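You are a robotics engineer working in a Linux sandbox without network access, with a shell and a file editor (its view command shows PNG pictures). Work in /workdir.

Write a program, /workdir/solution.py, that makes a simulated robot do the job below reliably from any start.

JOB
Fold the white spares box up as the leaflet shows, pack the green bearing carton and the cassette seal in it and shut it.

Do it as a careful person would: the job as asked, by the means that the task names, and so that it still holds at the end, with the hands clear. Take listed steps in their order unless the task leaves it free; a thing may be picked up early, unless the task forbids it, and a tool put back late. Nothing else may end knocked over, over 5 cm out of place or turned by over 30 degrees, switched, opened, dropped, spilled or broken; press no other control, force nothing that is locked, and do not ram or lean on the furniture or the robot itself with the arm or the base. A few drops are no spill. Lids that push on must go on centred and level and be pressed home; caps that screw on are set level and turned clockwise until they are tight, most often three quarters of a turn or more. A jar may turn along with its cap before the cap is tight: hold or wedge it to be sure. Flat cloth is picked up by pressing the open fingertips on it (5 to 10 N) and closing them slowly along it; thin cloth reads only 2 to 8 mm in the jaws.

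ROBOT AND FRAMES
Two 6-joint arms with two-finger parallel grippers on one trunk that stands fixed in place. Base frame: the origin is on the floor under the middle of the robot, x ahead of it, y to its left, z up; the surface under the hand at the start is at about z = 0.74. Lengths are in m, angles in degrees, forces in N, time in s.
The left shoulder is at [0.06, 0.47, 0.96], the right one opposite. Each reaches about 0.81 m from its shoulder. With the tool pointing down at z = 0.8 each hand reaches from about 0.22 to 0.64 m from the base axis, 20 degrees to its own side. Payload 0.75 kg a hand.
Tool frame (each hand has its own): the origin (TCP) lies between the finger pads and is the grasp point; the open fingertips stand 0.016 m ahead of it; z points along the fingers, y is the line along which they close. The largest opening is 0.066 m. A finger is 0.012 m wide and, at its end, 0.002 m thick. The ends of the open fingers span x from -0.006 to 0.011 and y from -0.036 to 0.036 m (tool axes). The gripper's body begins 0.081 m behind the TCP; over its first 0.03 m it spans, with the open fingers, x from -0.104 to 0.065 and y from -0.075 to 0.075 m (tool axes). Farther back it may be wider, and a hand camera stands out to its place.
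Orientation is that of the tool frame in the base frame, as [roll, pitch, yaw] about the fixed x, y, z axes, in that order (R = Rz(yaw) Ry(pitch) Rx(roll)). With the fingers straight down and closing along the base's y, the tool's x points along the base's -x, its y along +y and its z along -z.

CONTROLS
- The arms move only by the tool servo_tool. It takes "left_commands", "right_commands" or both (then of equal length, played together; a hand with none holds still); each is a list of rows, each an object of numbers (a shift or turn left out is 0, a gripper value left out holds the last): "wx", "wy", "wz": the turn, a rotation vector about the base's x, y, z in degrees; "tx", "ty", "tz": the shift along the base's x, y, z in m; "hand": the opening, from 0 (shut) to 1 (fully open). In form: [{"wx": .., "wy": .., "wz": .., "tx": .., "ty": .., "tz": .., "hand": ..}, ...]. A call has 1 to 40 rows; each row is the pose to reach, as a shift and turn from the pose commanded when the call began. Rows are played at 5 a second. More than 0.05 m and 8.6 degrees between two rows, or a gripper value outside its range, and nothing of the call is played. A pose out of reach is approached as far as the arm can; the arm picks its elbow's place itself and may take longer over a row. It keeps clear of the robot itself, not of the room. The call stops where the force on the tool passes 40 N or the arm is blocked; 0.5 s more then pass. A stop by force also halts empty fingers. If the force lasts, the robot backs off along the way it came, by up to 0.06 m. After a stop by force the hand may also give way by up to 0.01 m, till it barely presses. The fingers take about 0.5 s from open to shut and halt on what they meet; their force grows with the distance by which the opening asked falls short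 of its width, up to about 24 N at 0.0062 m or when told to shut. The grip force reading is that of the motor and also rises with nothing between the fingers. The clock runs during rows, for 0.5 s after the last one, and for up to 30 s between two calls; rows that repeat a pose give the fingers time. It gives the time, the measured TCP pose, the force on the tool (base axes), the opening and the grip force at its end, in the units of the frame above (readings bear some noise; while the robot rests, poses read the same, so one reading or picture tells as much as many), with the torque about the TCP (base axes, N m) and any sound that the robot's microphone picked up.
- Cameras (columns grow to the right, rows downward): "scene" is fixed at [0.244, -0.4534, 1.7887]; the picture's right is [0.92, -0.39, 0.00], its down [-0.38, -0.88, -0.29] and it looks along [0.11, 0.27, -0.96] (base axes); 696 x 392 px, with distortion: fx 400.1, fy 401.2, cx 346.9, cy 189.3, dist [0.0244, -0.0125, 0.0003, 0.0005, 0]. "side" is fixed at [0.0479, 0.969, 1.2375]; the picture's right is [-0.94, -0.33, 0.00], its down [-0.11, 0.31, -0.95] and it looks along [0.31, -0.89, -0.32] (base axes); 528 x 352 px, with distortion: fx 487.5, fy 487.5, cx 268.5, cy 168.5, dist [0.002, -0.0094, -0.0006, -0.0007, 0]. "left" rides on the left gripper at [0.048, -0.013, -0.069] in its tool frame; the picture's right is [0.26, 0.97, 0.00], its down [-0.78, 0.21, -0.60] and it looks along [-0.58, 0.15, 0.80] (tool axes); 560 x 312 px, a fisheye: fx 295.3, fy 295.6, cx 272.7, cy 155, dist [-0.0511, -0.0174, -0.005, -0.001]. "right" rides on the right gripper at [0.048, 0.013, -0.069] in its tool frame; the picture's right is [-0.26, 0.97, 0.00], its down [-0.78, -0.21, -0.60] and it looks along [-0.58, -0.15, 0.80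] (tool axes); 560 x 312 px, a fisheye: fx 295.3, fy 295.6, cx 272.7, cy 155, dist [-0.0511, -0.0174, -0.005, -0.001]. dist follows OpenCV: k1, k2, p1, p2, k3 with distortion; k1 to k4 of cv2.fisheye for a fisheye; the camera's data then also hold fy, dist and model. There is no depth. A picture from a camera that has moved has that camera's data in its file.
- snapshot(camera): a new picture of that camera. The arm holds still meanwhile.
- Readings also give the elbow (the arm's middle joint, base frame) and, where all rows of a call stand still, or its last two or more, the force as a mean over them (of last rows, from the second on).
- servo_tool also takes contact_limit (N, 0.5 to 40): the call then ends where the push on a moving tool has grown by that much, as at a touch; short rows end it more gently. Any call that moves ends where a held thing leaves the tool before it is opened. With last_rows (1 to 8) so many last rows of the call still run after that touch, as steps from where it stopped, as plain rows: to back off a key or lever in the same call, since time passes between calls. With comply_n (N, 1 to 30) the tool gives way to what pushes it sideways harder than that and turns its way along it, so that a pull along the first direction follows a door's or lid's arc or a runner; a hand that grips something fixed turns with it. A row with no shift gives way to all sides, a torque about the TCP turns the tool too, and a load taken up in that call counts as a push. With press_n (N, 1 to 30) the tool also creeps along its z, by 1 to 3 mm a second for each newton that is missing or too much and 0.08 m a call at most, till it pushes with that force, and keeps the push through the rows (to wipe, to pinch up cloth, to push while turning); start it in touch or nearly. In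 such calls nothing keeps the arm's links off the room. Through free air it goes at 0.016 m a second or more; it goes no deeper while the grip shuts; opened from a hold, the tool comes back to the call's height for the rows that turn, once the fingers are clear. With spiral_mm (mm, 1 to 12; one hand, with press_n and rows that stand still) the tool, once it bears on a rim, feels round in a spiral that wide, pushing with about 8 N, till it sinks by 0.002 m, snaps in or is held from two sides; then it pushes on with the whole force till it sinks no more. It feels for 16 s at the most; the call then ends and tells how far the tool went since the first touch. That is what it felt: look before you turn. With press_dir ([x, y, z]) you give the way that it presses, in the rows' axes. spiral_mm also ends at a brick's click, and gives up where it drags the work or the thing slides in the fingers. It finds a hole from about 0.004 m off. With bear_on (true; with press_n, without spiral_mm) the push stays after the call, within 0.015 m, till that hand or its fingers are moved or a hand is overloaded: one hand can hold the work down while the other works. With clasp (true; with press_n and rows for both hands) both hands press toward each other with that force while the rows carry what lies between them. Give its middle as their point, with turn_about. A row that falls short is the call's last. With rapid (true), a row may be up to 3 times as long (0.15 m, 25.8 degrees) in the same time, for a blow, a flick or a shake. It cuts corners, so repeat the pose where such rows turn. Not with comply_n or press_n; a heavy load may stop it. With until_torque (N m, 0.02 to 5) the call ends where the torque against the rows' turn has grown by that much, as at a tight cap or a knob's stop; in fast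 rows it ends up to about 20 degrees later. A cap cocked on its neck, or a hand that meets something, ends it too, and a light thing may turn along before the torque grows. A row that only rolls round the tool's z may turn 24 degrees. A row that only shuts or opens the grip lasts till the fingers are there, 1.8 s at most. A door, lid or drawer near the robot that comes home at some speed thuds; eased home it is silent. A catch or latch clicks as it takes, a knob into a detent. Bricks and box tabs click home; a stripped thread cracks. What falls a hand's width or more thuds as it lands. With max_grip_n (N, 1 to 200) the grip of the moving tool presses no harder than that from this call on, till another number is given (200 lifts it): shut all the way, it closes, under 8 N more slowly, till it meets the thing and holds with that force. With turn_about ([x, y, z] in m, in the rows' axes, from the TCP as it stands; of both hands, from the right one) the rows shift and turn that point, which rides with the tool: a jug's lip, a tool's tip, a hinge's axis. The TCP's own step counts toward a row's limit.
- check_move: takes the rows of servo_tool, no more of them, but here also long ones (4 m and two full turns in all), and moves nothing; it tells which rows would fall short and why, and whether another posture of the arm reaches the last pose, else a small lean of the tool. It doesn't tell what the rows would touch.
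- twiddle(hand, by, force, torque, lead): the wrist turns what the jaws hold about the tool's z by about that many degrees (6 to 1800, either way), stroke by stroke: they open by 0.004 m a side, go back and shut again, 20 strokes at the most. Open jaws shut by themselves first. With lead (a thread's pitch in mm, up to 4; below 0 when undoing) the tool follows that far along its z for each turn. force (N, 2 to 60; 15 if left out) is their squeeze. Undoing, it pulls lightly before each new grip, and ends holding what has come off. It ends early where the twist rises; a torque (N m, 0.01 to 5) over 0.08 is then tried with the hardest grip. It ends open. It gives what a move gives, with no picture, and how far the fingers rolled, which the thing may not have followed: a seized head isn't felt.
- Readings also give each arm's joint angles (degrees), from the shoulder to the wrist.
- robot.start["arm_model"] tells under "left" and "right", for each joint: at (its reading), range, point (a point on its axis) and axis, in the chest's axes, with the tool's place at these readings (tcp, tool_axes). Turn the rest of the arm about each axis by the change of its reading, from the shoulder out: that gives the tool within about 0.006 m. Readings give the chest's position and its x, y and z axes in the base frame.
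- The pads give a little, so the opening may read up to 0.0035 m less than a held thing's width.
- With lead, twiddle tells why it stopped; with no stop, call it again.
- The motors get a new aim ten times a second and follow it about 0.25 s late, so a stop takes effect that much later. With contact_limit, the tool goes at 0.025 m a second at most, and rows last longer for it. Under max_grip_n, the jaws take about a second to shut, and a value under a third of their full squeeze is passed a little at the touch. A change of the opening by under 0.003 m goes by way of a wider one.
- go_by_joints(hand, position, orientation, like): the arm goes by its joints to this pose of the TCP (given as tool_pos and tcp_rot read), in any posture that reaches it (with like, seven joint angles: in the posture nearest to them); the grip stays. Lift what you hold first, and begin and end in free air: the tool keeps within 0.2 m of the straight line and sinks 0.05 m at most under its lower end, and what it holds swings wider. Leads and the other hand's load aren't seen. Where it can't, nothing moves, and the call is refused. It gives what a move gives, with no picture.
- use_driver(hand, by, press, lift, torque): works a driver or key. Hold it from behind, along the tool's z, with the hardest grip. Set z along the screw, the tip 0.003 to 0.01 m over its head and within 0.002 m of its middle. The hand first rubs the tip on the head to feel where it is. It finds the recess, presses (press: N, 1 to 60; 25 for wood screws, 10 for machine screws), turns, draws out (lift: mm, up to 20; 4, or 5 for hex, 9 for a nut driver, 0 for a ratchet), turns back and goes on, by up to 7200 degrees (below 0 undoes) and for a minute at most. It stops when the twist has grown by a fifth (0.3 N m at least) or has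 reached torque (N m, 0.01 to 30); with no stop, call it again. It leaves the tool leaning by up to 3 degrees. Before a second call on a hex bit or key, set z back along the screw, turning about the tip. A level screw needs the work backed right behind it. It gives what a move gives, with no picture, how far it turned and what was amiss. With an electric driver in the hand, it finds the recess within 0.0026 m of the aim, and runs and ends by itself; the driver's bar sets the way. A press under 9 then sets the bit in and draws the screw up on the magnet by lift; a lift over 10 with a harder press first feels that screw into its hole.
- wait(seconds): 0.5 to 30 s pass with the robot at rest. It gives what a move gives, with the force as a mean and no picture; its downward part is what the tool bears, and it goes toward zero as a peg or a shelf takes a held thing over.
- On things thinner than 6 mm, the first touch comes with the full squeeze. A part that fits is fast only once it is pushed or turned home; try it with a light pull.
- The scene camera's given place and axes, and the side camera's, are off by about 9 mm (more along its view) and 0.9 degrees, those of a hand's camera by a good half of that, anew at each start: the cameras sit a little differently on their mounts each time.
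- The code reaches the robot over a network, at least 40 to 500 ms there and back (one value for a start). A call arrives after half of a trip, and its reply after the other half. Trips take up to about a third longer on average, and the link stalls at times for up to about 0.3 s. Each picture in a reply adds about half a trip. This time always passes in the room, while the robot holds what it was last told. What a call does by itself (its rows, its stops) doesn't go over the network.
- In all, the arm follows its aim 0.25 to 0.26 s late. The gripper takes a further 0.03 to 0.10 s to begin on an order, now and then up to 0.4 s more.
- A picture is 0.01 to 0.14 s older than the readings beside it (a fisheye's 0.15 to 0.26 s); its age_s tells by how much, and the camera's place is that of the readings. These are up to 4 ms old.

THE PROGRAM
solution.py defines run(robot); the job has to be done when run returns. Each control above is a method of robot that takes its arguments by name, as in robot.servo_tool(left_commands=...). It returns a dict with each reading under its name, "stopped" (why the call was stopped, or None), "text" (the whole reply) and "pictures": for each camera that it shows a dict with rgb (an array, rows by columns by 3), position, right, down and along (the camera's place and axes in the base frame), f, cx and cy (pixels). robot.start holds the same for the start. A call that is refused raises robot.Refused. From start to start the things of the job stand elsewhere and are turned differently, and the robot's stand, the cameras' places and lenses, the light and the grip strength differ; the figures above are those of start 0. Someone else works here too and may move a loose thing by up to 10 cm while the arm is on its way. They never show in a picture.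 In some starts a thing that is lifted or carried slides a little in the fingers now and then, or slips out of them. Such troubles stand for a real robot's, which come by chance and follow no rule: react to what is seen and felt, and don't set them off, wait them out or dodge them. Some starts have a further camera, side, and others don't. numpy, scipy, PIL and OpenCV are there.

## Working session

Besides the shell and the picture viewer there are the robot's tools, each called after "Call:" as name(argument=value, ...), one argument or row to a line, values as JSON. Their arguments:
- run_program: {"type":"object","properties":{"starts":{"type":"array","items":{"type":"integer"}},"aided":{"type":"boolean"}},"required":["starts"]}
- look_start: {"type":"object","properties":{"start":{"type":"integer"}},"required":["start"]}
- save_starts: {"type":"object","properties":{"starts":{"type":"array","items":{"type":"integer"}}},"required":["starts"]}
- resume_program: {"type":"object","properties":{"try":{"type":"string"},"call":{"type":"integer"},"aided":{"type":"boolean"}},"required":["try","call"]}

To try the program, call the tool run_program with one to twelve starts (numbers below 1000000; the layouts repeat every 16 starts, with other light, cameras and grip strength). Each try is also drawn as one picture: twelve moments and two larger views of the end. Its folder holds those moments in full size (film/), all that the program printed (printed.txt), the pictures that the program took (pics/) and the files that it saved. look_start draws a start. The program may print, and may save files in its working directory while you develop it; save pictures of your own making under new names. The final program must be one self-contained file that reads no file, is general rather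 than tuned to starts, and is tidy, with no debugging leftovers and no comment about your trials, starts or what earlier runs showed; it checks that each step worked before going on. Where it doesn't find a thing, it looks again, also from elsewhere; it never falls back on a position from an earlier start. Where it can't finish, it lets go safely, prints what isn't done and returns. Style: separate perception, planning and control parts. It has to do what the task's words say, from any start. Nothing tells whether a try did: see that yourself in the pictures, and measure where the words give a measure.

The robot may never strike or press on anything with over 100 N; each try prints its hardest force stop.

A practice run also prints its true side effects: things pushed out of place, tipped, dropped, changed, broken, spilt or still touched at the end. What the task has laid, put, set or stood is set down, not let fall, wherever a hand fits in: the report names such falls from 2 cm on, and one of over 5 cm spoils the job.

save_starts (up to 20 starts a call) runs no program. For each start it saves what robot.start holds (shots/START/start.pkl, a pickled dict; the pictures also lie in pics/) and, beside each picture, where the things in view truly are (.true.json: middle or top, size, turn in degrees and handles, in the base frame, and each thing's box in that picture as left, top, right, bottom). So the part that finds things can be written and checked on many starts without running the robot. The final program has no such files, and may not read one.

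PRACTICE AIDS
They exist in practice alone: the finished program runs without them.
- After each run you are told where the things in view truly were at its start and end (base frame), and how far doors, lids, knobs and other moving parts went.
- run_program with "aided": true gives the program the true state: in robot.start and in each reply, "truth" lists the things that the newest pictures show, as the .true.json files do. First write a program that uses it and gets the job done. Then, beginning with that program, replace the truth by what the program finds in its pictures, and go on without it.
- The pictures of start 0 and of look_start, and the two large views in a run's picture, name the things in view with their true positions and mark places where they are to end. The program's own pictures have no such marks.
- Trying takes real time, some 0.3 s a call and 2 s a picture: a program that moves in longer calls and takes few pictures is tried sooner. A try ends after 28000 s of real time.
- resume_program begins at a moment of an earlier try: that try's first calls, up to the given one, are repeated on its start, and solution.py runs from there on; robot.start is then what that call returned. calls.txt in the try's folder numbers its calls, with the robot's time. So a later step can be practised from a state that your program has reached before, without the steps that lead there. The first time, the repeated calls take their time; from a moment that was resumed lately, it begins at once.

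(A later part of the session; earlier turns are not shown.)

```bash
cd /workdir; ls; ls dev; wc -l dev/*.py; ls runs | tail -15
```

```text
dev
dev_v1
pics
runs
shots
solution.py
start0
tmp
__pycache__
a_geom.py
b_box.py
base.py
boxm.py
build.py
c_percept.py
core.py
d_control.py
dbg.py
e_plan.py
f_task.py
fake.py
tools.py
   197 dev/a_geom.py
   114 dev/b_box.py
   119 dev/base.py
    48 dev/boxm.py
     6 dev/build.py
   525 dev/c_percept.py
  1911 dev/core.py
   165 dev/d_control.py
   160 dev/dbg.py
   487 dev/e_plan.py
   423 dev/f_task.py
    46 dev/fake.py
    21 dev/tools.py
  4222 total
047_start13
047_start2
047_start4
048_start2
049_start11
050_start2
051_start11
052_start0
052_start11
052_start13
052_start15
052_start2
052_start4
052_start6
052_start8
```

```bash
cd /workdir; cat dev/f_task.py
```

```text
# ======================================================================================
# Looking and reaching, as all steps share them
# ======================================================================================

class Cell:
    """The robot at its table."""

    def __init__(self, robot):
        self.arms = {hand: Arm(hand, robot.start) for hand in HANDS}
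        self.tracker = Tracker(self.arms)
        self.motion = Motion(robot, self.arms, self.tracker)
        self.plan = Handgrips(self.arms, self.tracker)
        self.carton = Item("bearing carton", 0.056, 0.020, square=True)
        self.seal = Item("cassette seal", 0.053, 0.016, square=False)
        self.tray = None

    def picture(self, name):
        return self.tracker.take_in(name, self.motion.call("snapshot", camera=name)["pictures"][name])

    def travel(self, hand, way, tolerance=None):
        self.motion.go(tolerance=tolerance, **{hand: self.plan.route(hand, way)})

    def let_go(self, *hands, by=0.03 * EZ):
        """Take the load off where the fingertips now are, and draw them away."""
        tips = {hand: self.motion.pose(hand)[0] for hand in hands}
        self.motion.move(speed=0.06, free=hands, **{hand: [Way(tip + 0.1 * by, push=np.zeros(3)), Way(tip + by)]
                                                    for hand, tip in tips.items()})

    def draw_back(self):
        """After a setback: open the jaws, and draw the fingers out of whatever they are in."""
        for hand, arm in self.arms.items():
            tip, R = self.motion.pose(hand)
            if self.plan.room_at(hand, Way(tip, R, arm.width)) < 8:
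                with suppress(Setback):
                    self.motion.move(**{hand: [Way(tip, R, min(arm.width + 0.016, FULL_OPEN), np.zeros(3), pause=0.6)]})
                    self.let_go(hand, by=0.01 * EZ - 0.05 * R[:, 2])

    def park(self):
        """Take both hands out of the scene camera's way, the one with more room first."""
        def room(hand):
            return self.plan.room_at(hand, Way(*self.motion.pose(hand), self.arms[hand].width))

        for _ in range(3):
            try:
                for hand in sorted(HANDS, key=room, reverse=True):
                    if np.linalg.norm(self.motion.pose(hand)[0] - self.plan.park(hand).tip) > 0.03:
                        self.travel(hand, self.plan.park(hand))
                return
            except Setback:
                self.draw_back()
        raise GiveUp("the hands cannot get clear")

    def furnish(self, but=None):
        """Tell the planner where the tray and the items are, but for the item to be taken."""
        things = [item.block() for item in (self.carton, self.seal) if item.place is not None and item is not but]
        self.plan.furnish(self.tray, things + [self.tray] * (self.tray is not None and but is None))

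    def calibrate(self):
        """Find the blank, and by it the errors of the arms and cameras; say whether all views agree."""
        tracker, plan, shares = self.tracker, self.plan, []
        self.motion.go(**{hand: [plan.park(hand)] for hand in HANDS})
        tracker.reset()
        camera = self.picture("scene")
        if tracker.find_blank(camera) < 0.6:
            return False
        self.tray = find_tray(camera)
        self.furnish()
        for hand, views in (("right", [((0, -120), 20, 0.30), ((0, 0), 85, 0.24), ((60, -140), -25, 0.20)]),
                            ("left", [((0, 60), -55, 0.30), ((-30, 80), -110, 0.22), ((50, 120), -10, 0.20)])):
            for number, (spot, yaw, distance) in enumerate(views):
                self.travel(hand, plan.view(hand, plan.at(*spot, 0), distance, range(yaw - 40, yaw + 41, 20),
                                            lambda sight: 8 * sight[2] + abs(wrap(bearing_of(sight) - yaw)) / 60))
                camera = self.picture(hand)
                tracker.fit_fingers(camera)
                shares.append(share(tracker.fit_box([camera], 0.04 if number == 0 else 0.023)))
            self.park()
        place, camera = tracker.x[PLACE], self.picture("scene")
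        tracker.estimate([camera], {})
        self.tray = find_tray(camera)
        self.note_items(camera)
        return min(shares) > 0.45 and np.linalg.norm((tracker.x[PLACE] - place)[:2]) < 0.004

    def note_items(self, camera):
        for item in (self.carton, self.seal):
            item.find(camera, self.plan.work_limits)
        self.furnish()

    def survey(self, doubts):
        """With the hands clear, find the box and the creases in `doubts` {crease: (least, intended, most)}."""
        tracker, sights = self.tracker, []
        self.park()
        tracker.loosen(0.008, 3, 2)
        scene, crease = self.picture("scene"), next(iter(doubts), None)
        edges = tracker.estimate([scene], doubts)
        self.note_items(scene)
        while len(sights) < 2 and (share(edges, crease) < 0.55 or crease and tracker.spread(crease)[0] > 1.2):
            with suppress(Setback):
                self.travel("right", self.plan.view_of(crease or "floor", sights))
            camera = self.picture("right")
            sights.append(camera.axes[:, 2])
            edges = tracker.estimate([scene, camera], doubts)
        self.park()
        if share(edges) < 0.35:
            raise GiveUp("the box is not to be seen")

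    def peek(self, hand, doubts=None, item=None):
        """Check through the scene's and a hand's camera that nothing has moved, and find where that hand is."""
        tracker, place = self.tracker, self.tracker.x[PLACE]
        tracker.loosen(0.002, 0.6, 0.5)
        cameras = [self.picture("scene"), self.picture(hand)]
        edges = tracker.estimate(cameras, doubts or {})
        if share(edges) < 0.35 or (np.abs(tracker.x[PLACE] - place) > (0.016, 0.016, 5)).any():
            raise Setback("the box is not where it was")
        if item and not item.find(cameras[1], self.plan.work_limits, 0.025):
            raise Setback(f"the {item.name} is not where it was")

    def approach(self, hand, planner, **checks):
        """Go to where a plan begins, looking again on the way; return the rest of the plan as it is then."""
        first = planner()[0]
        higher = first.by(max(TABLE_Z + 0.075 - first.tip[2], 0) * EZ * ("item" not in checks))
        self.travel(hand, max(higher, first, key=lambda way: min(self.plan.room_at(hand, way), 8)))
        self.peek(hand, **checks)
        first, *ways = planner()
        self.travel(hand, first, 0.002)
        return ways

    def hold(self, hand, spots, force, others=(), states=()):
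        """Press the box down on one of the spots."""
        self.motion.move(speed=0.05, **{hand: self.approach(hand, lambda: self.plan.pin(hand, spots, force, others, states))})

    def catch_edge(self, hand, outside, ways, force):
        """Slide a fingertip along the table against a flat edge; return the waypoints shifted to where it is felt."""
        motion, inward = self.motion, unit(ways[0].tip - outside.tip)
        for down in (3.5, 5, 6.5):
            motion.move(speed=0.04, **{hand: [Way(outside.tip - 0.001 * EZ, push=-down * EZ)]})
            drop = min(motion.pose(hand)[0][2] - outside.tip[2], 0.004) * EZ
            motion.move(speed=0.02, **{hand: [Way(ways[0].tip + drop, push=down * (0.6 * inward - EZ)),
                                              Way(push=force * inward - down * EZ)]})
            shift = motion.pose(hand)[0] - ways[0].tip
            if shift @ inward < 0.01:
                return [way.by(shift) for way in ways]
            self.let_go(hand, by=0.015 * EZ)
            motion.go(tolerance=0.002, **{hand: [outside.by(0.02 * EZ)]})
        raise Setback("the fingertip slides over the edge")

    def take_side(self, planner):
        """Grip a side wall with the right hand; return the waypoints that carry it."""
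        astride, *ways = self.approach("right", planner)
        self.motion.move(speed=0.08, right=[astride, ways[0].by(width=0.012, push=-2 * EZ), Way(width=0.0, pause=0.5)])
        return ways

    def leave_side(self):
        self.motion.move(right=[Way(width=0.03, push=np.zeros(3), pause=0.3)])
        self.let_go("right", by=0.055 * EZ)

    def find_item(self, item):
        """Look for an item with the left hand's camera: where it was last seen, then from place to place."""
        plan = self.plan
        spots = [] if item.place is None else [item.place[:2]]
        spots += [] if self.tray is None else [self.tray[0][:2]]
        for spot in spots + [plan.at(0, 30, 0)[:2], (0.38, 0.12), (0.55, 0.12), (0.45, 0.28)]:
            with suppress(Setback):
                self.travel("left", plan.view("left", np.array([*spot, TABLE_Z]), 0.3, range(-90, 31, 20)))
                if item.find(self.picture("left"), plan.work_limits):
                    return
        raise GiveUp(f"the {item.name} is not to be found")


# ======================================================================================
# The job
# ======================================================================================

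Step = namedtuple("Step", "name station action doubts measure wanted least")


class Job(Cell):
    """The leaflet's steps. Each is checked in pictures, and done again where it falls short."""

    def steps(self):
        angle, sprung = self.tracker.angle, {"back": (15, 38, 60), "lid": (10, 29, 50)}

        def fold(name, station, action, crease, span, wanted, least, others={}):
            return Step(name, station, lambda again: action(crease, again), {crease: span, **others}, lambda: angle(crease), wanted, least)

        def pack(item, spots):
            return Step(f"pack the {item.name}", "packing", lambda again: self.pack(item, spots), {}, lambda: self.inside(item), 0, -4)

        sides, ears = ("far", "near"), ("far back ear", "near back ear", "far front ear", "near front ear")
        return [
            fold("crease the near side", "sides", self.start_side, "near", (0, 19, 40), 12, 10),
            fold("crease the far side", "sides", self.start_side, "far", (0, 20, 40), 12, 10, {"near": (5, 19, 40)}),
            *[fold(f"raise the {side} side", "sides", self.fold_side, side, (5, 87, 100), 83, 76) for side in sides],
            *[fold(f"fold in the {ear}", "ears", self.fold_ear, ear, (-10, 85, 110), 80, 68) for ear in ears[:2]],
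            *[fold(f"fold in the {ear}", "ears", self.fold_ear, ear, (-10, 77, 110), 71, 62) for ear in ears[2:]],
            fold("raise the front wall", "ears", self.raise_front, "front", (0, 50, 70), 40, 30, {"rim": (0, 2, 20), "inner": (0, 2, 25)}),
            Step("roll the inner wall over until its tabs click", "walls", self.roll_over,
                 {"front": (35, 89.5, 95), "rim": (0, 80, 92), "inner": (0, 99, 125)},
                 lambda: min(angle("front"), angle("rim") + angle("inner") - 80) * (self.motion.clicks > 0), 84, 80),
            fold("crease the lid", "walls", self.start_lid, "lid", (0, 14, 35), 9, 7, {"back": (0, 0, 12), "flap": (0, 1, 12)}),
            fold("raise the back wall", "walls", self.raise_back, "back", (0, 38, 60), 30, 20, {"lid": (0, 29, 50), "flap": (0, 2, 20)}),
            *[fold(f"fold in the {side} wing", "wings", self.fold_wing, side + " wing", (0, 89, 110), 85, 80, sprung) for side in sides],
            fold("fold in the flap", "packing", self.fold_flap, "flap", (0, 52, 80), 42, 30, sprung),
            pack(self.carton, [(15, -15), (20, -8), (25, 0), (30, 15), (36, 35)]),
            pack(self.seal, [(-18, 48), (-30, 45), (-36, 35), (-36, 10), (36, 45)]),
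            Step("shut the lid", "packing", self.shut, {"lid": (25, 92, 98), "back": (35, 88, 95), "flap": (0, 86, 100)},
                 lambda: angle("back") + angle("lid"), 175, 170)]

    def attempt(self, action, doubts):
        try:
            action()
        except Setback as setback:
            print(f"setback: {setback}")
            self.draw_back()
        self.survey(doubts)

    def carry_out(self, step):
        for again in range(5):
            if step.measure() >= (step.wanted if again < 2 else step.least):
                return
            goal = self.plan.station(step.station)
            for _ in range(3):
                if (np.abs(self.tracker.x[PLACE] - goal) > (0.014, 0.014, 5)).any():
                    self.attempt(lambda: self.move_box(goal), {})
            self.attempt(lambda: step.action(again), step.doubts)
        if step.measure() < step.least:
            raise GiveUp(f"five tries were not enough to {step.name}")

    def run(self):
        to_do = self.steps()
        try:
            for _ in range(3):
                with suppress(Setback):
                    if self.calibrate():
                        break
            else:
                raise GiveUp("the flat blank is not to be seen clearly")
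            while to_do:
                self.carry_out(to_do[0])
                to_do.pop(0)
            print("The box is folded, packed and shut.")
        except (GiveUp, Setback, self.motion.robot.Refused) as reason:
            print(f"Stopped: {reason}. Not done: {'; '.join(step.name for step in to_do)}.")
            with suppress(GiveUp, self.motion.robot.Refused):
                self.draw_back()
                self.park()

    def move_box(self, goal):
        """Slide the box to `goal`: by a side wall once one stands, before that under a fingertip of each hand."""
        plan, motion, tracker = self.plan, self.motion, self.tracker
        spots = [(s, y) for y in (-20, 20) for s, side in ((-1, "near"), (1, "far")) if tracker.angle(side) > 60]
        if spots:
            ways = self.take_side(lambda: plan.side_grip(spots, np.linspace([*tracker.x[PLACE], 0], [*goal, 0], 6)))
            motion.move(speed=0.06, spin=15, right=ways)
            tracker.forget(PLACE, goal, [0.006, 0.006, 3])
            self.leave_side()
        else:
            paths = {hand: self.approach(hand, lambda: plan.drag(hand, goal)) for hand in HANDS}
            motion.move(speed=0.05, **{hand: [ways[0], Way(push=-8 * EZ)] for hand, ways in paths.items()})
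            longest = max(np.linalg.norm(ways[-1].tip - ways[0].tip) for ways in paths.values())
            motion.together(1 + longest / 0.05, **{hand: ways[1:] for hand, ways in paths.items()})
            tracker.forget(PLACE, goal, [0.006, 0.006, 3])
            self.let_go(*HANDS)

    def start_side(self, side, again):
        """Give a side's crease its first set: pin the side and tip the rest of the blank up about it."""
        plan, motion = self.plan, self.motion
        holder, lifter, x, along, angle = ("left", "right", -111, 65, 42) if side == "near" else ("right", "left", 111, 70, 50)
        angle += 3 * min(again, 2)
        self.hold(holder, [(x, along + 20, TOP), (x, along, TOP)], 19, states=[plan.tipped(side, 0), plan.tipped(side, angle)])
        outside, *ways = self.approach(lifter, lambda: plan.tip_up(side, lifter, along, angle))
        if ways[0].push is None:
            motion.go(speed=0.05, tolerance=0.0015, **{lifter: [outside]})
        else:
            ways = self.catch_edge(lifter, outside, ways, 8)
        motion.move(speed=0.05, **{lifter: [*ways, Way(pause=6), *ways[6:1:-1]]})
        self.let_go(holder)
        motion.move(speed=0.05, **{lifter: [way.by(push=np.zeros(3)) for way in ways[1::-1]] + [outside]})
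        self.let_go(lifter)

    def fold_side(self, side, again):
        ways = self.approach("right", lambda: self.plan.side_fold(side, 144 + min(2 * again, 3)))
        self.motion.move(speed=0.04, spin=20, right=[*ways, Way(pause=12 + 6 * again), *ways[-2:-9:-1]])
        self.tracker.expect(side, 87, 5)
        self.leave_side()

    def fold_ear(self, ear, again):
        plan, most = self.plan, (151 if "back" in ear else 136) + 4 * min(again, 2)
        spots = [(*spot, TOP) for spot in {"far front ear": [(-70, 190), (-60, 135)],
                                           "near front ear": [(70, 192), (40, 192)]}.get(ear, [(0, 122), (0, 140), (0, 185)])]
        self.hold("left", spots, 18, plan.ear_sweep(ear, most)[::4])
        ways = self.approach("right", lambda: plan.ear_sweep(ear, most))
        self.motion.move(speed=0.07, right=[*ways, Way(pause=4), *ways[:5:-1]])
        self.tracker.expect(ear, 80, 8)
        self.let_go(*HANDS, by=0.05 * EZ)

    def raise_front(self, crease, again):
        """Lift the box a little by its near side, get a finger under the front's edge, and raise the front wall."""
        plan, motion, place = self.plan, self.motion, self.tracker.x[PLACE]
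        spots, others = [(-1, y) for y in (30, 10, -10, -30)], plan.front_raise()[1::2]
        down, up = self.take_side(lambda: plan.side_grip(spots, [(*place, 0), (*place, 0.03 + 0.005 * again)], others))
        outside, *ways = self.approach("left", plan.front_raise)
        motion.move(speed=0.05, right=[up.by(push=EZ)], left=[outside])
        motion.move(speed=0.05, left=ways[:1])
        motion.move(speed=0.04, left=ways[1:2], right=[down.by(push=-8 * EZ)])
        motion.move(speed=0.06, left=[*ways[2:], Way(pause=6), *ways[:2:-1]])
        self.tracker.expect(crease, 50, 8)
        self.let_go("left", by=plan.axes() @ [0, 0.02, 0.04])
        self.leave_side()

    def roll_over(self, again):
        """Roll the inner wall over and clamp the double wall; then press on its top and ease the jaws, so that the
        tabs slide along the floor into their slots."""
        plan, motion = self.plan, self.motion
        self.hold("right", [(-20, y, TOP) for y in (-20, -40, -60)], 18, plan.roll()[:2:-2])
        ways = self.approach("left", plan.roll)
        motion.clicks = 0
        motion.move(speed=0.04, left=[*ways, Way(width=0.0, pause=0.8)])
        if self.arms["left"].width < 0.014 and not motion.clicks:
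            for crease, angle in (("front", 90), ("rim", 58), ("inner", 121)):
                self.tracker.expect(crease, angle, 2)
            self.let_go("right", by=0.06 * EZ)
            self.tracker.loosen(0.004, 1)
            self.hold("right", [(x, 96.5, 56.5) for x in (55, 70, 83)], 8)
            for force in (14, 18, 21, 23):
                if np.linalg.norm(self.arms["right"].force) < 31:
                    motion.move(right=[Way(push=-force * EZ)])
            for width in (4, 6, 8, 9, 10, 11, 12, 0, 9, 11, 13):
                if not motion.clicks:
                    motion.move(left=[Way(width=width / 1000, pause=0.5)])
        motion.move(left=[Way(push=np.zeros(3)), Way(width=0.05, pause=0.3)])
        self.let_go(*HANDS, by=0.05 * EZ)

    def with_floor_held(self, planner):
        """Pin the floor with the left hand, and bring the right to where its plan begins."""
        spots, states = [(-10, 30, TOP), (-30, 40, TOP), (-40, 55, TOP)], [self.tracker.frames(), self.tracker.frames(back=91, lid=30)]
        self.hold("left", spots, 16, planner()[::-3], states)
        return self.approach("right", planner)

    def start_lid(self, crease, again):
        outside, *ways = self.with_floor_held(self.plan.lid_start)
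        ways = self.catch_edge("right", outside, ways, 5)
        self.motion.move(speed=0.06, right=[*ways, Way(pause=2), *ways[:1:-1]])
        self.tracker.expect(crease, 14, 5)
        self.let_go("right", by=-0.03 * self.plan.axes()[:, 1])
        self.let_go("left", by=0.06 * EZ)

    def lead_lid(self, planner, **rests):
        """Take hold of the lid, lead it, and let it go where it comes to rest."""
        self.motion.move(speed=0.08, right=[*self.with_floor_held(planner), Way(width=0.036, push=np.zeros(3), pause=0.3)])
        for crease, angle in {"back": 38, "lid": 29, **rests}.items():
            self.tracker.expect(crease, angle, 5)
        self.let_go("right", by=-0.055 * self.motion.pose("right")[1][:, 2])
        self.let_go("left", by=0.06 * EZ)

    def raise_back(self, crease, again):
        self.lead_lid(self.plan.back_raise)

    def fold_wing(self, wing, again):
        self.lead_lid(lambda: self.plan.wing_fold(wing, 158 + 2 * min(again, 2)), **{wing: 89})

    def fold_flap(self, flap, again):
        self.lead_lid(self.plan.flap_fold, flap=52)

    def inside(self, item):
        """How far (mm) an item lies inside the part of the floor that wings and flap leave free."""
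        if item.place is None or not item.handled:
            return -np.inf
        corners = self.plan.local(item.outline @ rot_z(item.place[2]).T + [*item.place[:2], 0])
        return (np.array([87, 81]) - np.abs(corners[:, :2])).min()

    def pack(self, item, spots):
        plan, motion, arm = self.plan, self.motion, self.arms["left"]

        def held():
            return -0.009 < arm.width - item.size < 0.005

        self.find_item(item)
        self.furnish(but=item)
        take, *carry, put = self.approach("left", lambda: plan.packing(item, spots), item=item)
        item.handled = True
        motion.move(speed=0.06, left=[take, Way(width=0.0, pause=0.6)])
        try:
            for part in (carry[:1], carry[1:]):
                if not held():
                    raise Setback(f"the {item.name} is not in the jaws")
                motion.move(speed=0.08, left=part)
            self.peek("left")
        except Setback:
            if held():
                motion.move(speed=0.08, left=[Way(motion.pose("left")[0] + 0.01 * EZ), carry[0].by(0.04 * EZ)])
                self.set_down(take)
            raise
        self.set_down(put)
        item.place = put.tip * [1, 1, 0] + bearing_of(put.R[:, 1]) * EZ
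        if not item.find(self.picture("left"), plan.work_limits, 0.03):
            item.place = None

    def set_down(self, way):
        self.motion.move(speed=0.05, left=[way.by(width=0.0), Way(push=-3 * EZ), Way(width=FULL_OPEN, pause=0.5)])
        self.let_go("left", by=0.07 * EZ)

    def shut(self, again):
        """The right hand swings the lid over and holds the back wall up; the left tucks the flap in and presses home."""
        plan, motion, tracker = self.plan, self.motion, self.tracker
        motion.move(speed=0.04, left=self.approach("left", lambda: plan.front_stop(plan.lid_swing([plan.park("left")])[-3:])))
        ways = self.approach("right", plan.lid_swing)
        motion.move(speed=0.05, right=ways)
        motion.settle(0.002, 2, right=ways[-1].tip)
        self.let_go("left", by=plan.axes() @ [0, 0.04, 0.01])
        tracker.expect("back", 89, 1)
        tracker.expect("lid", max(60, tracker.angle("lid")), 4)
        for way in self.approach("left", plan.tuck, doubts={"lid": (48, 60, 72)}):
            motion.move(speed=0.04, left=[way], right=[Way(push=-way.push * [1, 1, 0])])
        motion.move(left=[Way(push=-(5 + 4 * again) * EZ, pause=8)])
        for crease, angle in (("lid", 91), ("flap", 86)):
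            tracker.expect(crease, angle, 3)
        self.let_go("right", by=plan.axes() @ [0, -0.03, 0.04])
        motion.call("wait", seconds=5)
        self.let_go("left", by=0.05 * EZ)


def run(robot):
    Job(robot).run()
```

```bash
cd /workdir; cat dev/e_plan.py | head -300
```

```text
# ======================================================================================
# Planning: postures, free paths, and the waypoints of each handgrip
# ======================================================================================

TOP = 1000 * CARD
FINGER_BALLS = np.array([0, 1, 2, 5, 6, 7])


def bearing_of(v):
    return np.degrees(np.arctan2(v[1], v[0]))


def swung(point, hinge, degrees):
    """A point turned about a hinge (pivot, axis)."""
    return hinge[0] + turn(hinge[1], degrees) @ (point - hinge[0])


def across(R, direction):
    """The line along which the fingers close, in the sense nearer to `direction`."""
    return R[:, 1] * np.sign(R[:, 1] @ direction)


def standing_on(spot, R, width=0.0):
    """The waypoint that puts the fingertips' lowest corner on a spot."""
    corners = np.array([(x, y, 0) for x in (-0.0048, 0.0048) for y in (-0.002, 0.002)]) @ R.T
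    return Way(spot - corners[corners[:, 2] < corners[:, 2].min() + 3e-4].mean(0), R, width)


def in_free_air(ways):
    return [(way, {}) for way in ways]


class Planner:
    """Finds postures and paths with room to spare. The frame of work is the box's (mm, z up from the table)."""

    def __init__(self, arms, tracker):
        self.arms, self.tracker = arms, tracker
        self.furnish(None, [])

    def furnish(self, tray, low_things):
        """Set the blocks (middle, heading, half sizes) to keep out of: the robot's beam, the leaflet behind the
        work, the tote beyond the tray, and low things that may be passed closely."""
        far = max(0.65, self.tracker.table_edge + 0.37)
        left = 0.38 if tray is None else np.clip(0.027 + tray[0][1] + np.abs(rot_z(tray[1])[1]) @ tray[2], 0.33, 0.5)
        corners = np.array([[(-1, -1, 0), (0.185, 1, 0.88)], [(far + 0.01, -0.55, 0), (1, 0.1, 0.79)],
                            [(far + 0.04, -0.55, 0), (1, 0.1, 0.88)], [(far + 0.07, -0.55, 0), (1, 0.1, 1.02)],
                            [(0.27, left, 0), (0.85, 0.85, 0.826)], [(0.29, left + 0.04, 0), (0.85, 0.85, 0.86)]])
        blocks = [((low + high) / 2, 0.0, (high - low) / 2) for low, high in corners] + low_things
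        self.blocks = [np.array(column) for column in zip(*[(middle, rot_z(h), half) for middle, h, half in blocks])]
        self.leeway = 0.006 * (np.arange(len(blocks)) >= len(corners))
        self.work_limits = np.array([(self.tracker.table_edge + 0.01, -0.45), (far + 0.04, left + 0.03)])

    def at(self, x, y, z):
        box = self.tracker["box"]
        return np.array([box[0], box[1], TABLE_Z]) + self.axes() @ np.array([x, y, z]) / 1000

    def axes(self):
        return rot_z(self.tracker["box"][5])

    def local(self, point):
        return (point - self.at(0, 0, 0)) @ self.axes() * 1000

    def lean(self, yaw, tilt=0.0, toward=0.0, sideways=0.0):
        """Tool axes in the box's frame, rolled by `sideways` about the level line along `toward`."""
        return self.axes() @ turn(rot_z(toward) @ EX, sideways) @ pointing(yaw, tilt, toward)

    def hinge(self, crease):
        """A point on a crease and the direction about which it folds."""
        R, t = self.tracker.frames()[crease]
        return R @ PANELS[crease].pivot + t, R @ PANELS[crease].axis

    def on_panel(self, name, x, y, **angles):
        """A point of a panel's outer face, given by its place on the blank."""
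        face, t = self.tracker.frames(**angles)[name]
        return face @ [x / 1000, y / 1000, -CARD / 2] + t

    def away(self, hand, point):
        return bearing_of(point - self.arms[hand].kin.shoulder)

    def joints(self, hand, way):
        return self.tracker.joints_for(hand, way.tip, way.R)

    def balls(self, hand, q, width):
        """Balls (x, y, z, radius) that cover the hand and the forearm."""
        tcp, R = self.tracker.tool_pose(hand, q)
        elbow, wrist = self.arms[hand].kin.forward(q + self.tracker[hand + " joints"])[2][2:4]
        balls, u = hand_balls(hand, width), np.linspace(0, 1, 7)[:, None]
        return np.r_[np.c_[tcp + balls[:, :3] @ R.T, balls[:, 3]], np.c_[wrist + (elbow - wrist) * u, 0.04 + 0.02 * u]]

    def other_balls(self, hand, ways=()):
        """Balls that cover the other arm at these waypoints, or else where it is."""
        other = HANDS[hand == "left"]
        postures = [(self.joints(other, way), way.width) for way in ways if way.tip is not None]
        return np.vstack([self.balls(other, q, width) for q, width in postures or [(self.arms[other].q, self.arms[other].width)]])

    def room(self, hand, q, width, other, frames, touching=False):
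        """Least clearance (mm) or joint margin (degrees) of a posture. Touching fingers do not count."""
        margin = Kinematics.margin(q)
        if margin < 0:
            return margin - 50
        balls, (middles, turns, halves) = self.balls(hand, q, width), self.blocks
        gaps = [(np.linalg.norm(balls[:, None, :3] - other[:, :3], axis=2) - balls[:, 3:] - other[:, 3]).min() - 0.012]
        outside = np.abs(np.einsum("bki,kij->bkj", balls[:, None, :3] - middles, turns)) - halves
        gaps.append((np.linalg.norm(np.maximum(outside, 0), axis=2) - balls[:, 3:] + self.leeway).min())
        if touching:
            balls = np.delete(balls, FINGER_BALLS, 0)
        gaps.append((balls[:, 2] - balls[:, 3]).min() - TABLE_Z)
        for name, (R, t) in frames.items():
            spots = (balls[:, :3] - t) @ R
            beside = np.maximum((spots @ PANELS[name].normals.T - PANELS[name].limits).max(1), 0)
            gaps.append((np.hypot(beside, spots[:, 2]) - balls[:, 3]).min() - CARD / 2)
        return min(margin, 1000 * min(gaps))

    def room_at(self, hand, way):
        return self.room(hand, self.joints(hand, way), way.width, self.other_balls(hand), self.tracker.frames())

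    def choose(self, hand, options, others=(), touching=True):
        """Of options (cost, result, [(way, frames), ...]), the result of the one with most room for its cost."""
        other, best = self.other_balls(hand, others), (-np.inf, None, -np.inf)
        for cost, result, path in sorted(options, key=lambda option: option[0]):
            room, last = 12, None
            for way, frames in path:
                if room - cost <= best[0]:
                    break
                q = self.joints(hand, way)
                jump = last is not None and np.abs(q - last).max() > 150
                room, last = -99 if jump else min(room, self.room(hand, q, way.width, other, frames, touching)), q
            if room - cost > best[0]:
                best = (room - cost, result, room)
        self.least_room = best[2]
        if best[2] < (-6 if touching else 5):
            raise Setback(f"the {hand} hand finds no posture with enough room")
        return best[1]

    def route(self, hand, goal):
        """Waypoints through free air to `goal`, along straight lines in the joints."""
        arm, other, frames = self.arms[hand], self.other_balls(hand), self.tracker.frames()
        width = max(arm.width, goal.width)
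        start, end = arm.aim, self.joints(hand, goal)
        needed = [min(14, self.room(hand, q, width, other, frames) - 1) for q in (start, end)]

        def line(q0, q1):
            count = int(np.abs((q1 - q0) * [1, 1, 1, 0.4, 0.6, 0.3]).max() / 2.5) + 1
            return [q0 + (q1 - q0) * u for u in np.arange(1, count + 1) / count]

        def raised(q, height):
            tip, R = self.tracker.tip_pose(hand, q)
            return self.tracker.joints_for(hand, tip + height * EZ, R)

        def spare(q):
            need = min(14, *(n + 0.5 * np.abs(q - e)[:3].max() for n, e in zip(needed, (start, end))))
            return self.room(hand, q, width, other, frames) - need

        random, best = np.random.default_rng(0), (-np.inf, None)
        plans = [[]] + [[raised(start, h), raised(end, h)] for h in (0.03, 0.07, 0.12, 0.2)]
        for _ in range(80):
            middle = (start + end) / 2 + random.normal(0, [14, 10, 12, 15, 15, 15]) - [0, 14, 4, 0, 0, 0]
            plans.append([raised(start, random.uniform(0, 0.08)), middle, raised(end, random.uniform(0, 0.08))])
        for corners in plans:
            corners = [start, *corners, end]
            path, least = [q for q0, q1 in zip(corners, corners[1:]) for q in line(q0, q1)], np.inf
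            for q in path:
                least = min(least, spare(q))
                if least <= best[0]:
                    break
            best = max(best, (least, path), key=lambda entry: entry[0])
            if least >= 0:
                break
        if best[0] < -12:
            raise Setback(f"the {hand} hand finds no free path")
        return [Way(*self.tracker.tip_pose(hand, q), goal.width) for q in best[1]]

    def park(self, hand):
        s = 1 if hand == "left" else -1
        return Way(np.array([0.265, s * 0.55, 0.99]), pointing(-20 * s * (s < 0)), FULL_OPEN)

    def view(self, hand, target, distance, yaws, price=lambda sight: 8 * sight[2]):
        """A posture from which the hand's camera sees `target`, along the line of sight with the least price."""
        (place, axes), frames, options = camera_mount(hand), self.tracker.frames(), []
        sight = unit(axes @ [0, -0.2, 1])
        for yaw, tilt in product(yaws, range(-24, 45, 6)):
            R = pointing(yaw, tilt, yaw)
            way = Way(target - R @ (sight * distance + place - EZ * TIP_AHEAD), R, FULL_OPEN)
            options.append((price(R @ sight), way, [(way, frames)]))
        return self.choose(hand, options, touching=False)

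    def view_of(self, crease, unlike):
        """A posture of the right hand that shows how far a crease is folded, from none of the directions `unlike`."""
        frames = self.tracker.frames()
        R, t = frames[crease]
        corners = PANELS[crease].outline @ R.T + t
        target = corners.mean(0)

        def price(sight):
            rays = corners + 0.2 * (target - corners) - (target - 0.26 * sight)
            hidden = first_hit(frames, target - 0.26 * sight, unit(rays))[0] < np.linalg.norm(rays, axis=1) - 0.008
            return (8 * abs(abs(sight @ R[:, 2]) - 0.45) + 6 * abs(sight @ R @ PANELS[crease].axis) * (crease[-3:] != "ear") +
                    8 * hidden.mean() + 3 * sight[2] + 8 * sum(max(sight @ other - 0.7, 0) / 0.3 for other in unlike))

        return self.view("right", target, 0.26, range(-120, 181, 20), price)


class Handgrips(Planner):
    """The waypoints of each handgrip. Each list begins in free air."""

    def station(self, work):
        """Where the box (x, y, heading) lies within the reach that a kind of work needs."""
        edge = self.tracker.table_edge
        late, x = max(0.0, edge - 0.29), max(0.345, edge + 0.062)
        return np.array({"sides": (0.43 + 0.6 * late, -0.235 + 0.3 * late, -18),
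                         "ears": (0.41 + 0.6 * late, -0.24 + 0.3 * late, 0),
                         "walls": (0.37 + 0.7 * late, -0.13 + 0.4 * late, 9),
                         "wings": (0.365 + 0.8 * late, -0.13 + 0.4 * late, -4),
                         "packing": (x, -0.135 + 0.5 * (x - 0.345), 20)}[work])

    def pin(self, hand, spots, force, others=(), states=()):
        """Shut fingers press down on one of the spots, the first ones by choice."""
        states, options = states or [self.tracker.frames()], []
        for (number, spot), tilt, yaw in product(enumerate(spots), (0, 12, 22, 30, 37, 43), range(-120, 121, 30)):
            point = self.at(*spot)
            away = self.away(hand, point)
            for swerve in (0, -25, 25, -50, 50) if tilt else (0,):
                way = standing_on(point, pointing(away + yaw, tilt, away + swerve))
                options.append((number + tilt / 15 + abs(yaw) / 150 + abs(swerve) / 60, way, [(way, state) for state in states]))
        way = self.choose(hand, options, others)
        return [way.by(0.02 * EZ), way, Way(push=-force * EZ)]

    def drag(self, hand, goal):
        """A fingertip on the flat blank goes along as it slides to `goal`."""
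        start, options = self.tracker.x[PLACE], []
        spots = [(-30, 180), (-75, 180), (-75, 128), (30, 180)] if hand == "left" else [(0, -125), (-60, -125), (-60, -220)]
        for (number, spot), first, last in product(enumerate(spots), range(0, 45, 7), range(0, 45, 7)):
            points = [np.array([x, y, TABLE_Z + CARD]) + rot_z(yaw) @ [*spot, 0] / 1000 for x, y, yaw in np.linspace(start, goal, 7)]
            away = self.away(hand, points[3])
            ways = [standing_on(point, pointing(away, tilt, away)) for point, tilt in zip(points, np.linspace(first, last, 7))]
            options.append((2 * number + first / 15 + abs(last - first) / 7, ways, in_free_air(ways[::3])))
        ways = self.choose(hand, options, [self.park(HANDS[hand == "left"])])
        for before, way in zip(ways, ways[1:]):
            way.push = 3.5 * unit(way.tip - before.tip + 1e-9) - 8 * EZ
        return [ways[0].by(0.02 * EZ), *ways]

    def side_grip(self, spots, places, others=()):
        """The right hand grips a side wall at one of the spots (side, y) and takes the box through `places`
        (x, y, heading, lift)."""
        frames, options = self.tracker.frames(), []
        for (number, (s, along)), yaw, roll in product(enumerate(spots), (90, -90), (0, -12, 12, -24, 24)):
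            axes = self.axes().T @ self.lean(yaw, 3, 90 + 90 * s, roll)
            ways = [Way(np.array([x, y, TABLE_Z + lift]) + rot_z(heading) @ [s * 0.0975, along / 1000, 0.02], rot_z(heading) @ axes, 0.0)
                    for x, y, heading, lift in places]
            astride = ways[0].by(0.004 * s * self.axes()[:, 0], width=0.036)
            options.append((number + abs(roll) / 5, [astride.by(0.05 * EZ), astride, *ways], [(astride, frames), (ways[-1], {})]))
        return self.choose("right", options, others)

    def tipped(self, side, degrees):
        """The blank when it is tipped up about a side that stays on the table."""
        (pivot, axis), (R, t) = self.hinge(side), self.tracker.box_frame()
        return panel_frames({side: degrees}, turn(-axis, degrees) @ R, swung(t, (pivot, -axis), degrees))

    def tip_up(self, side, hand, along, angle):
        """One open finger takes the blank by the edge opposite `side` and tips it up. That edge is either raised, and
        the finger goes under it, or it is flat, and the finger holds it by pressing against it."""
        s, (pivot, axis) = 1 if side == "far" else -1, self.hinge(side)
        inward, angles, options = s * self.axes()[:, 0], np.linspace(0, angle, 8), []
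        R, t = self.tracker.frames()["near" if s > 0 else "far"]
        edge = R @ [-s * 0.1465, along / 1000, 0] + t
        raised = edge[2] > TABLE_Z + 0.009
        grasp, toward = edge + 0.015 * inward * raised + (TABLE_Z + 0.003 * raised - edge[2]) * EZ, 90 - 90 * s
        for yaw, tilt, roll in product((90, -90), (40, 34) if raised else (8, 14), range(-40, 41, 8)):
            R = self.lean(toward + yaw, tilt, toward, roll)
            middle = FULL_OPEN / 2 * across(R, inward) + 0.0048 * abs(R[2, 0]) * EZ
            ways = [Way(swung(grasp, (pivot, -axis), a) + middle, R, FULL_OPEN,
                        None if raised else turn(-axis, a) @ (7 * inward + 1.5 * EZ)) for a in angles]
            options.append((abs(roll) / 10 + abs(tilt - 40 * raised) / 3, ways, in_free_air(ways[::7])))
        ways = self.choose(hand, options)
        outside = ways[0].by(-(0.026 if raised else 0.009) * inward, push=None)
        return [outside.by(0.02 * EZ), outside, *ways]

    def side_fold(self, side, most):
        """The jaws close on a side as its edge comes up, and then lean over with it until it is folded to `most`."""
        bearing, rest, options = 0 if side == "far" else 180, self.tracker.angle(side), []
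        out, depth = self.axes() @ rot_z(bearing) @ EX, np.clip(50 * np.sin(rest * RAD) - 1.5, 8, 20)

        def edge(along, angle):
            return self.at(0, along, 1.4 + 50 * np.sin(angle * RAD)) + (96.5 + 50 * np.cos(angle * RAD)) * out / 1000

        stages = [(angle, 0) for angle in np.linspace(min(rest, 80), 88, 8)] + [(a, a - 88) for a in np.linspace(94, most, 7)]
        for yaw, roll, along in product((90, -90), range(-30, 31, 10), (0, -40, 40)):
            upright = self.lean(bearing + yaw, 0, bearing, roll)
            ways = [Way(edge(along, rest) + depth / 1000 * upright[:, 2] - 0.024 * across(upright, out), upright, FULL_OPEN, -3 * EZ)]
            for (angle, tilt), squeeze in zip(stages, [0, 3] + [7] * 13):
                R, width = self.lean(bearing + yaw, tilt, bearing, roll), depth / np.tan((angle - tilt) * RAD) + 1
                ways.append(Way(edge(along, angle) + (depth * R[:, 2] - width / 2 * across(R, out)) / 1000, R,
                                np.clip(width - squeeze, 0, 66) / 1000))
            options.append((abs(roll) / 3 + abs(along) / 40, ways, in_free_air(ways[i] for i in (0, 8, 10, 12, 14, 15))))
        ways = self.choose("right", options)
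        return [ways[0].by((0.03 + depth / 1000) * EZ, push=None), ways[0].by(push=None), *ways]

    def ear_sweep(self, ear, most, others=()):
        """Shut fingers sweep an ear round, from just outside it to well past square."""
        spot = np.array([0.1165 if "far" in ear else -0.1165, 0.143 if "front" in ear else -0.143, 0])
```

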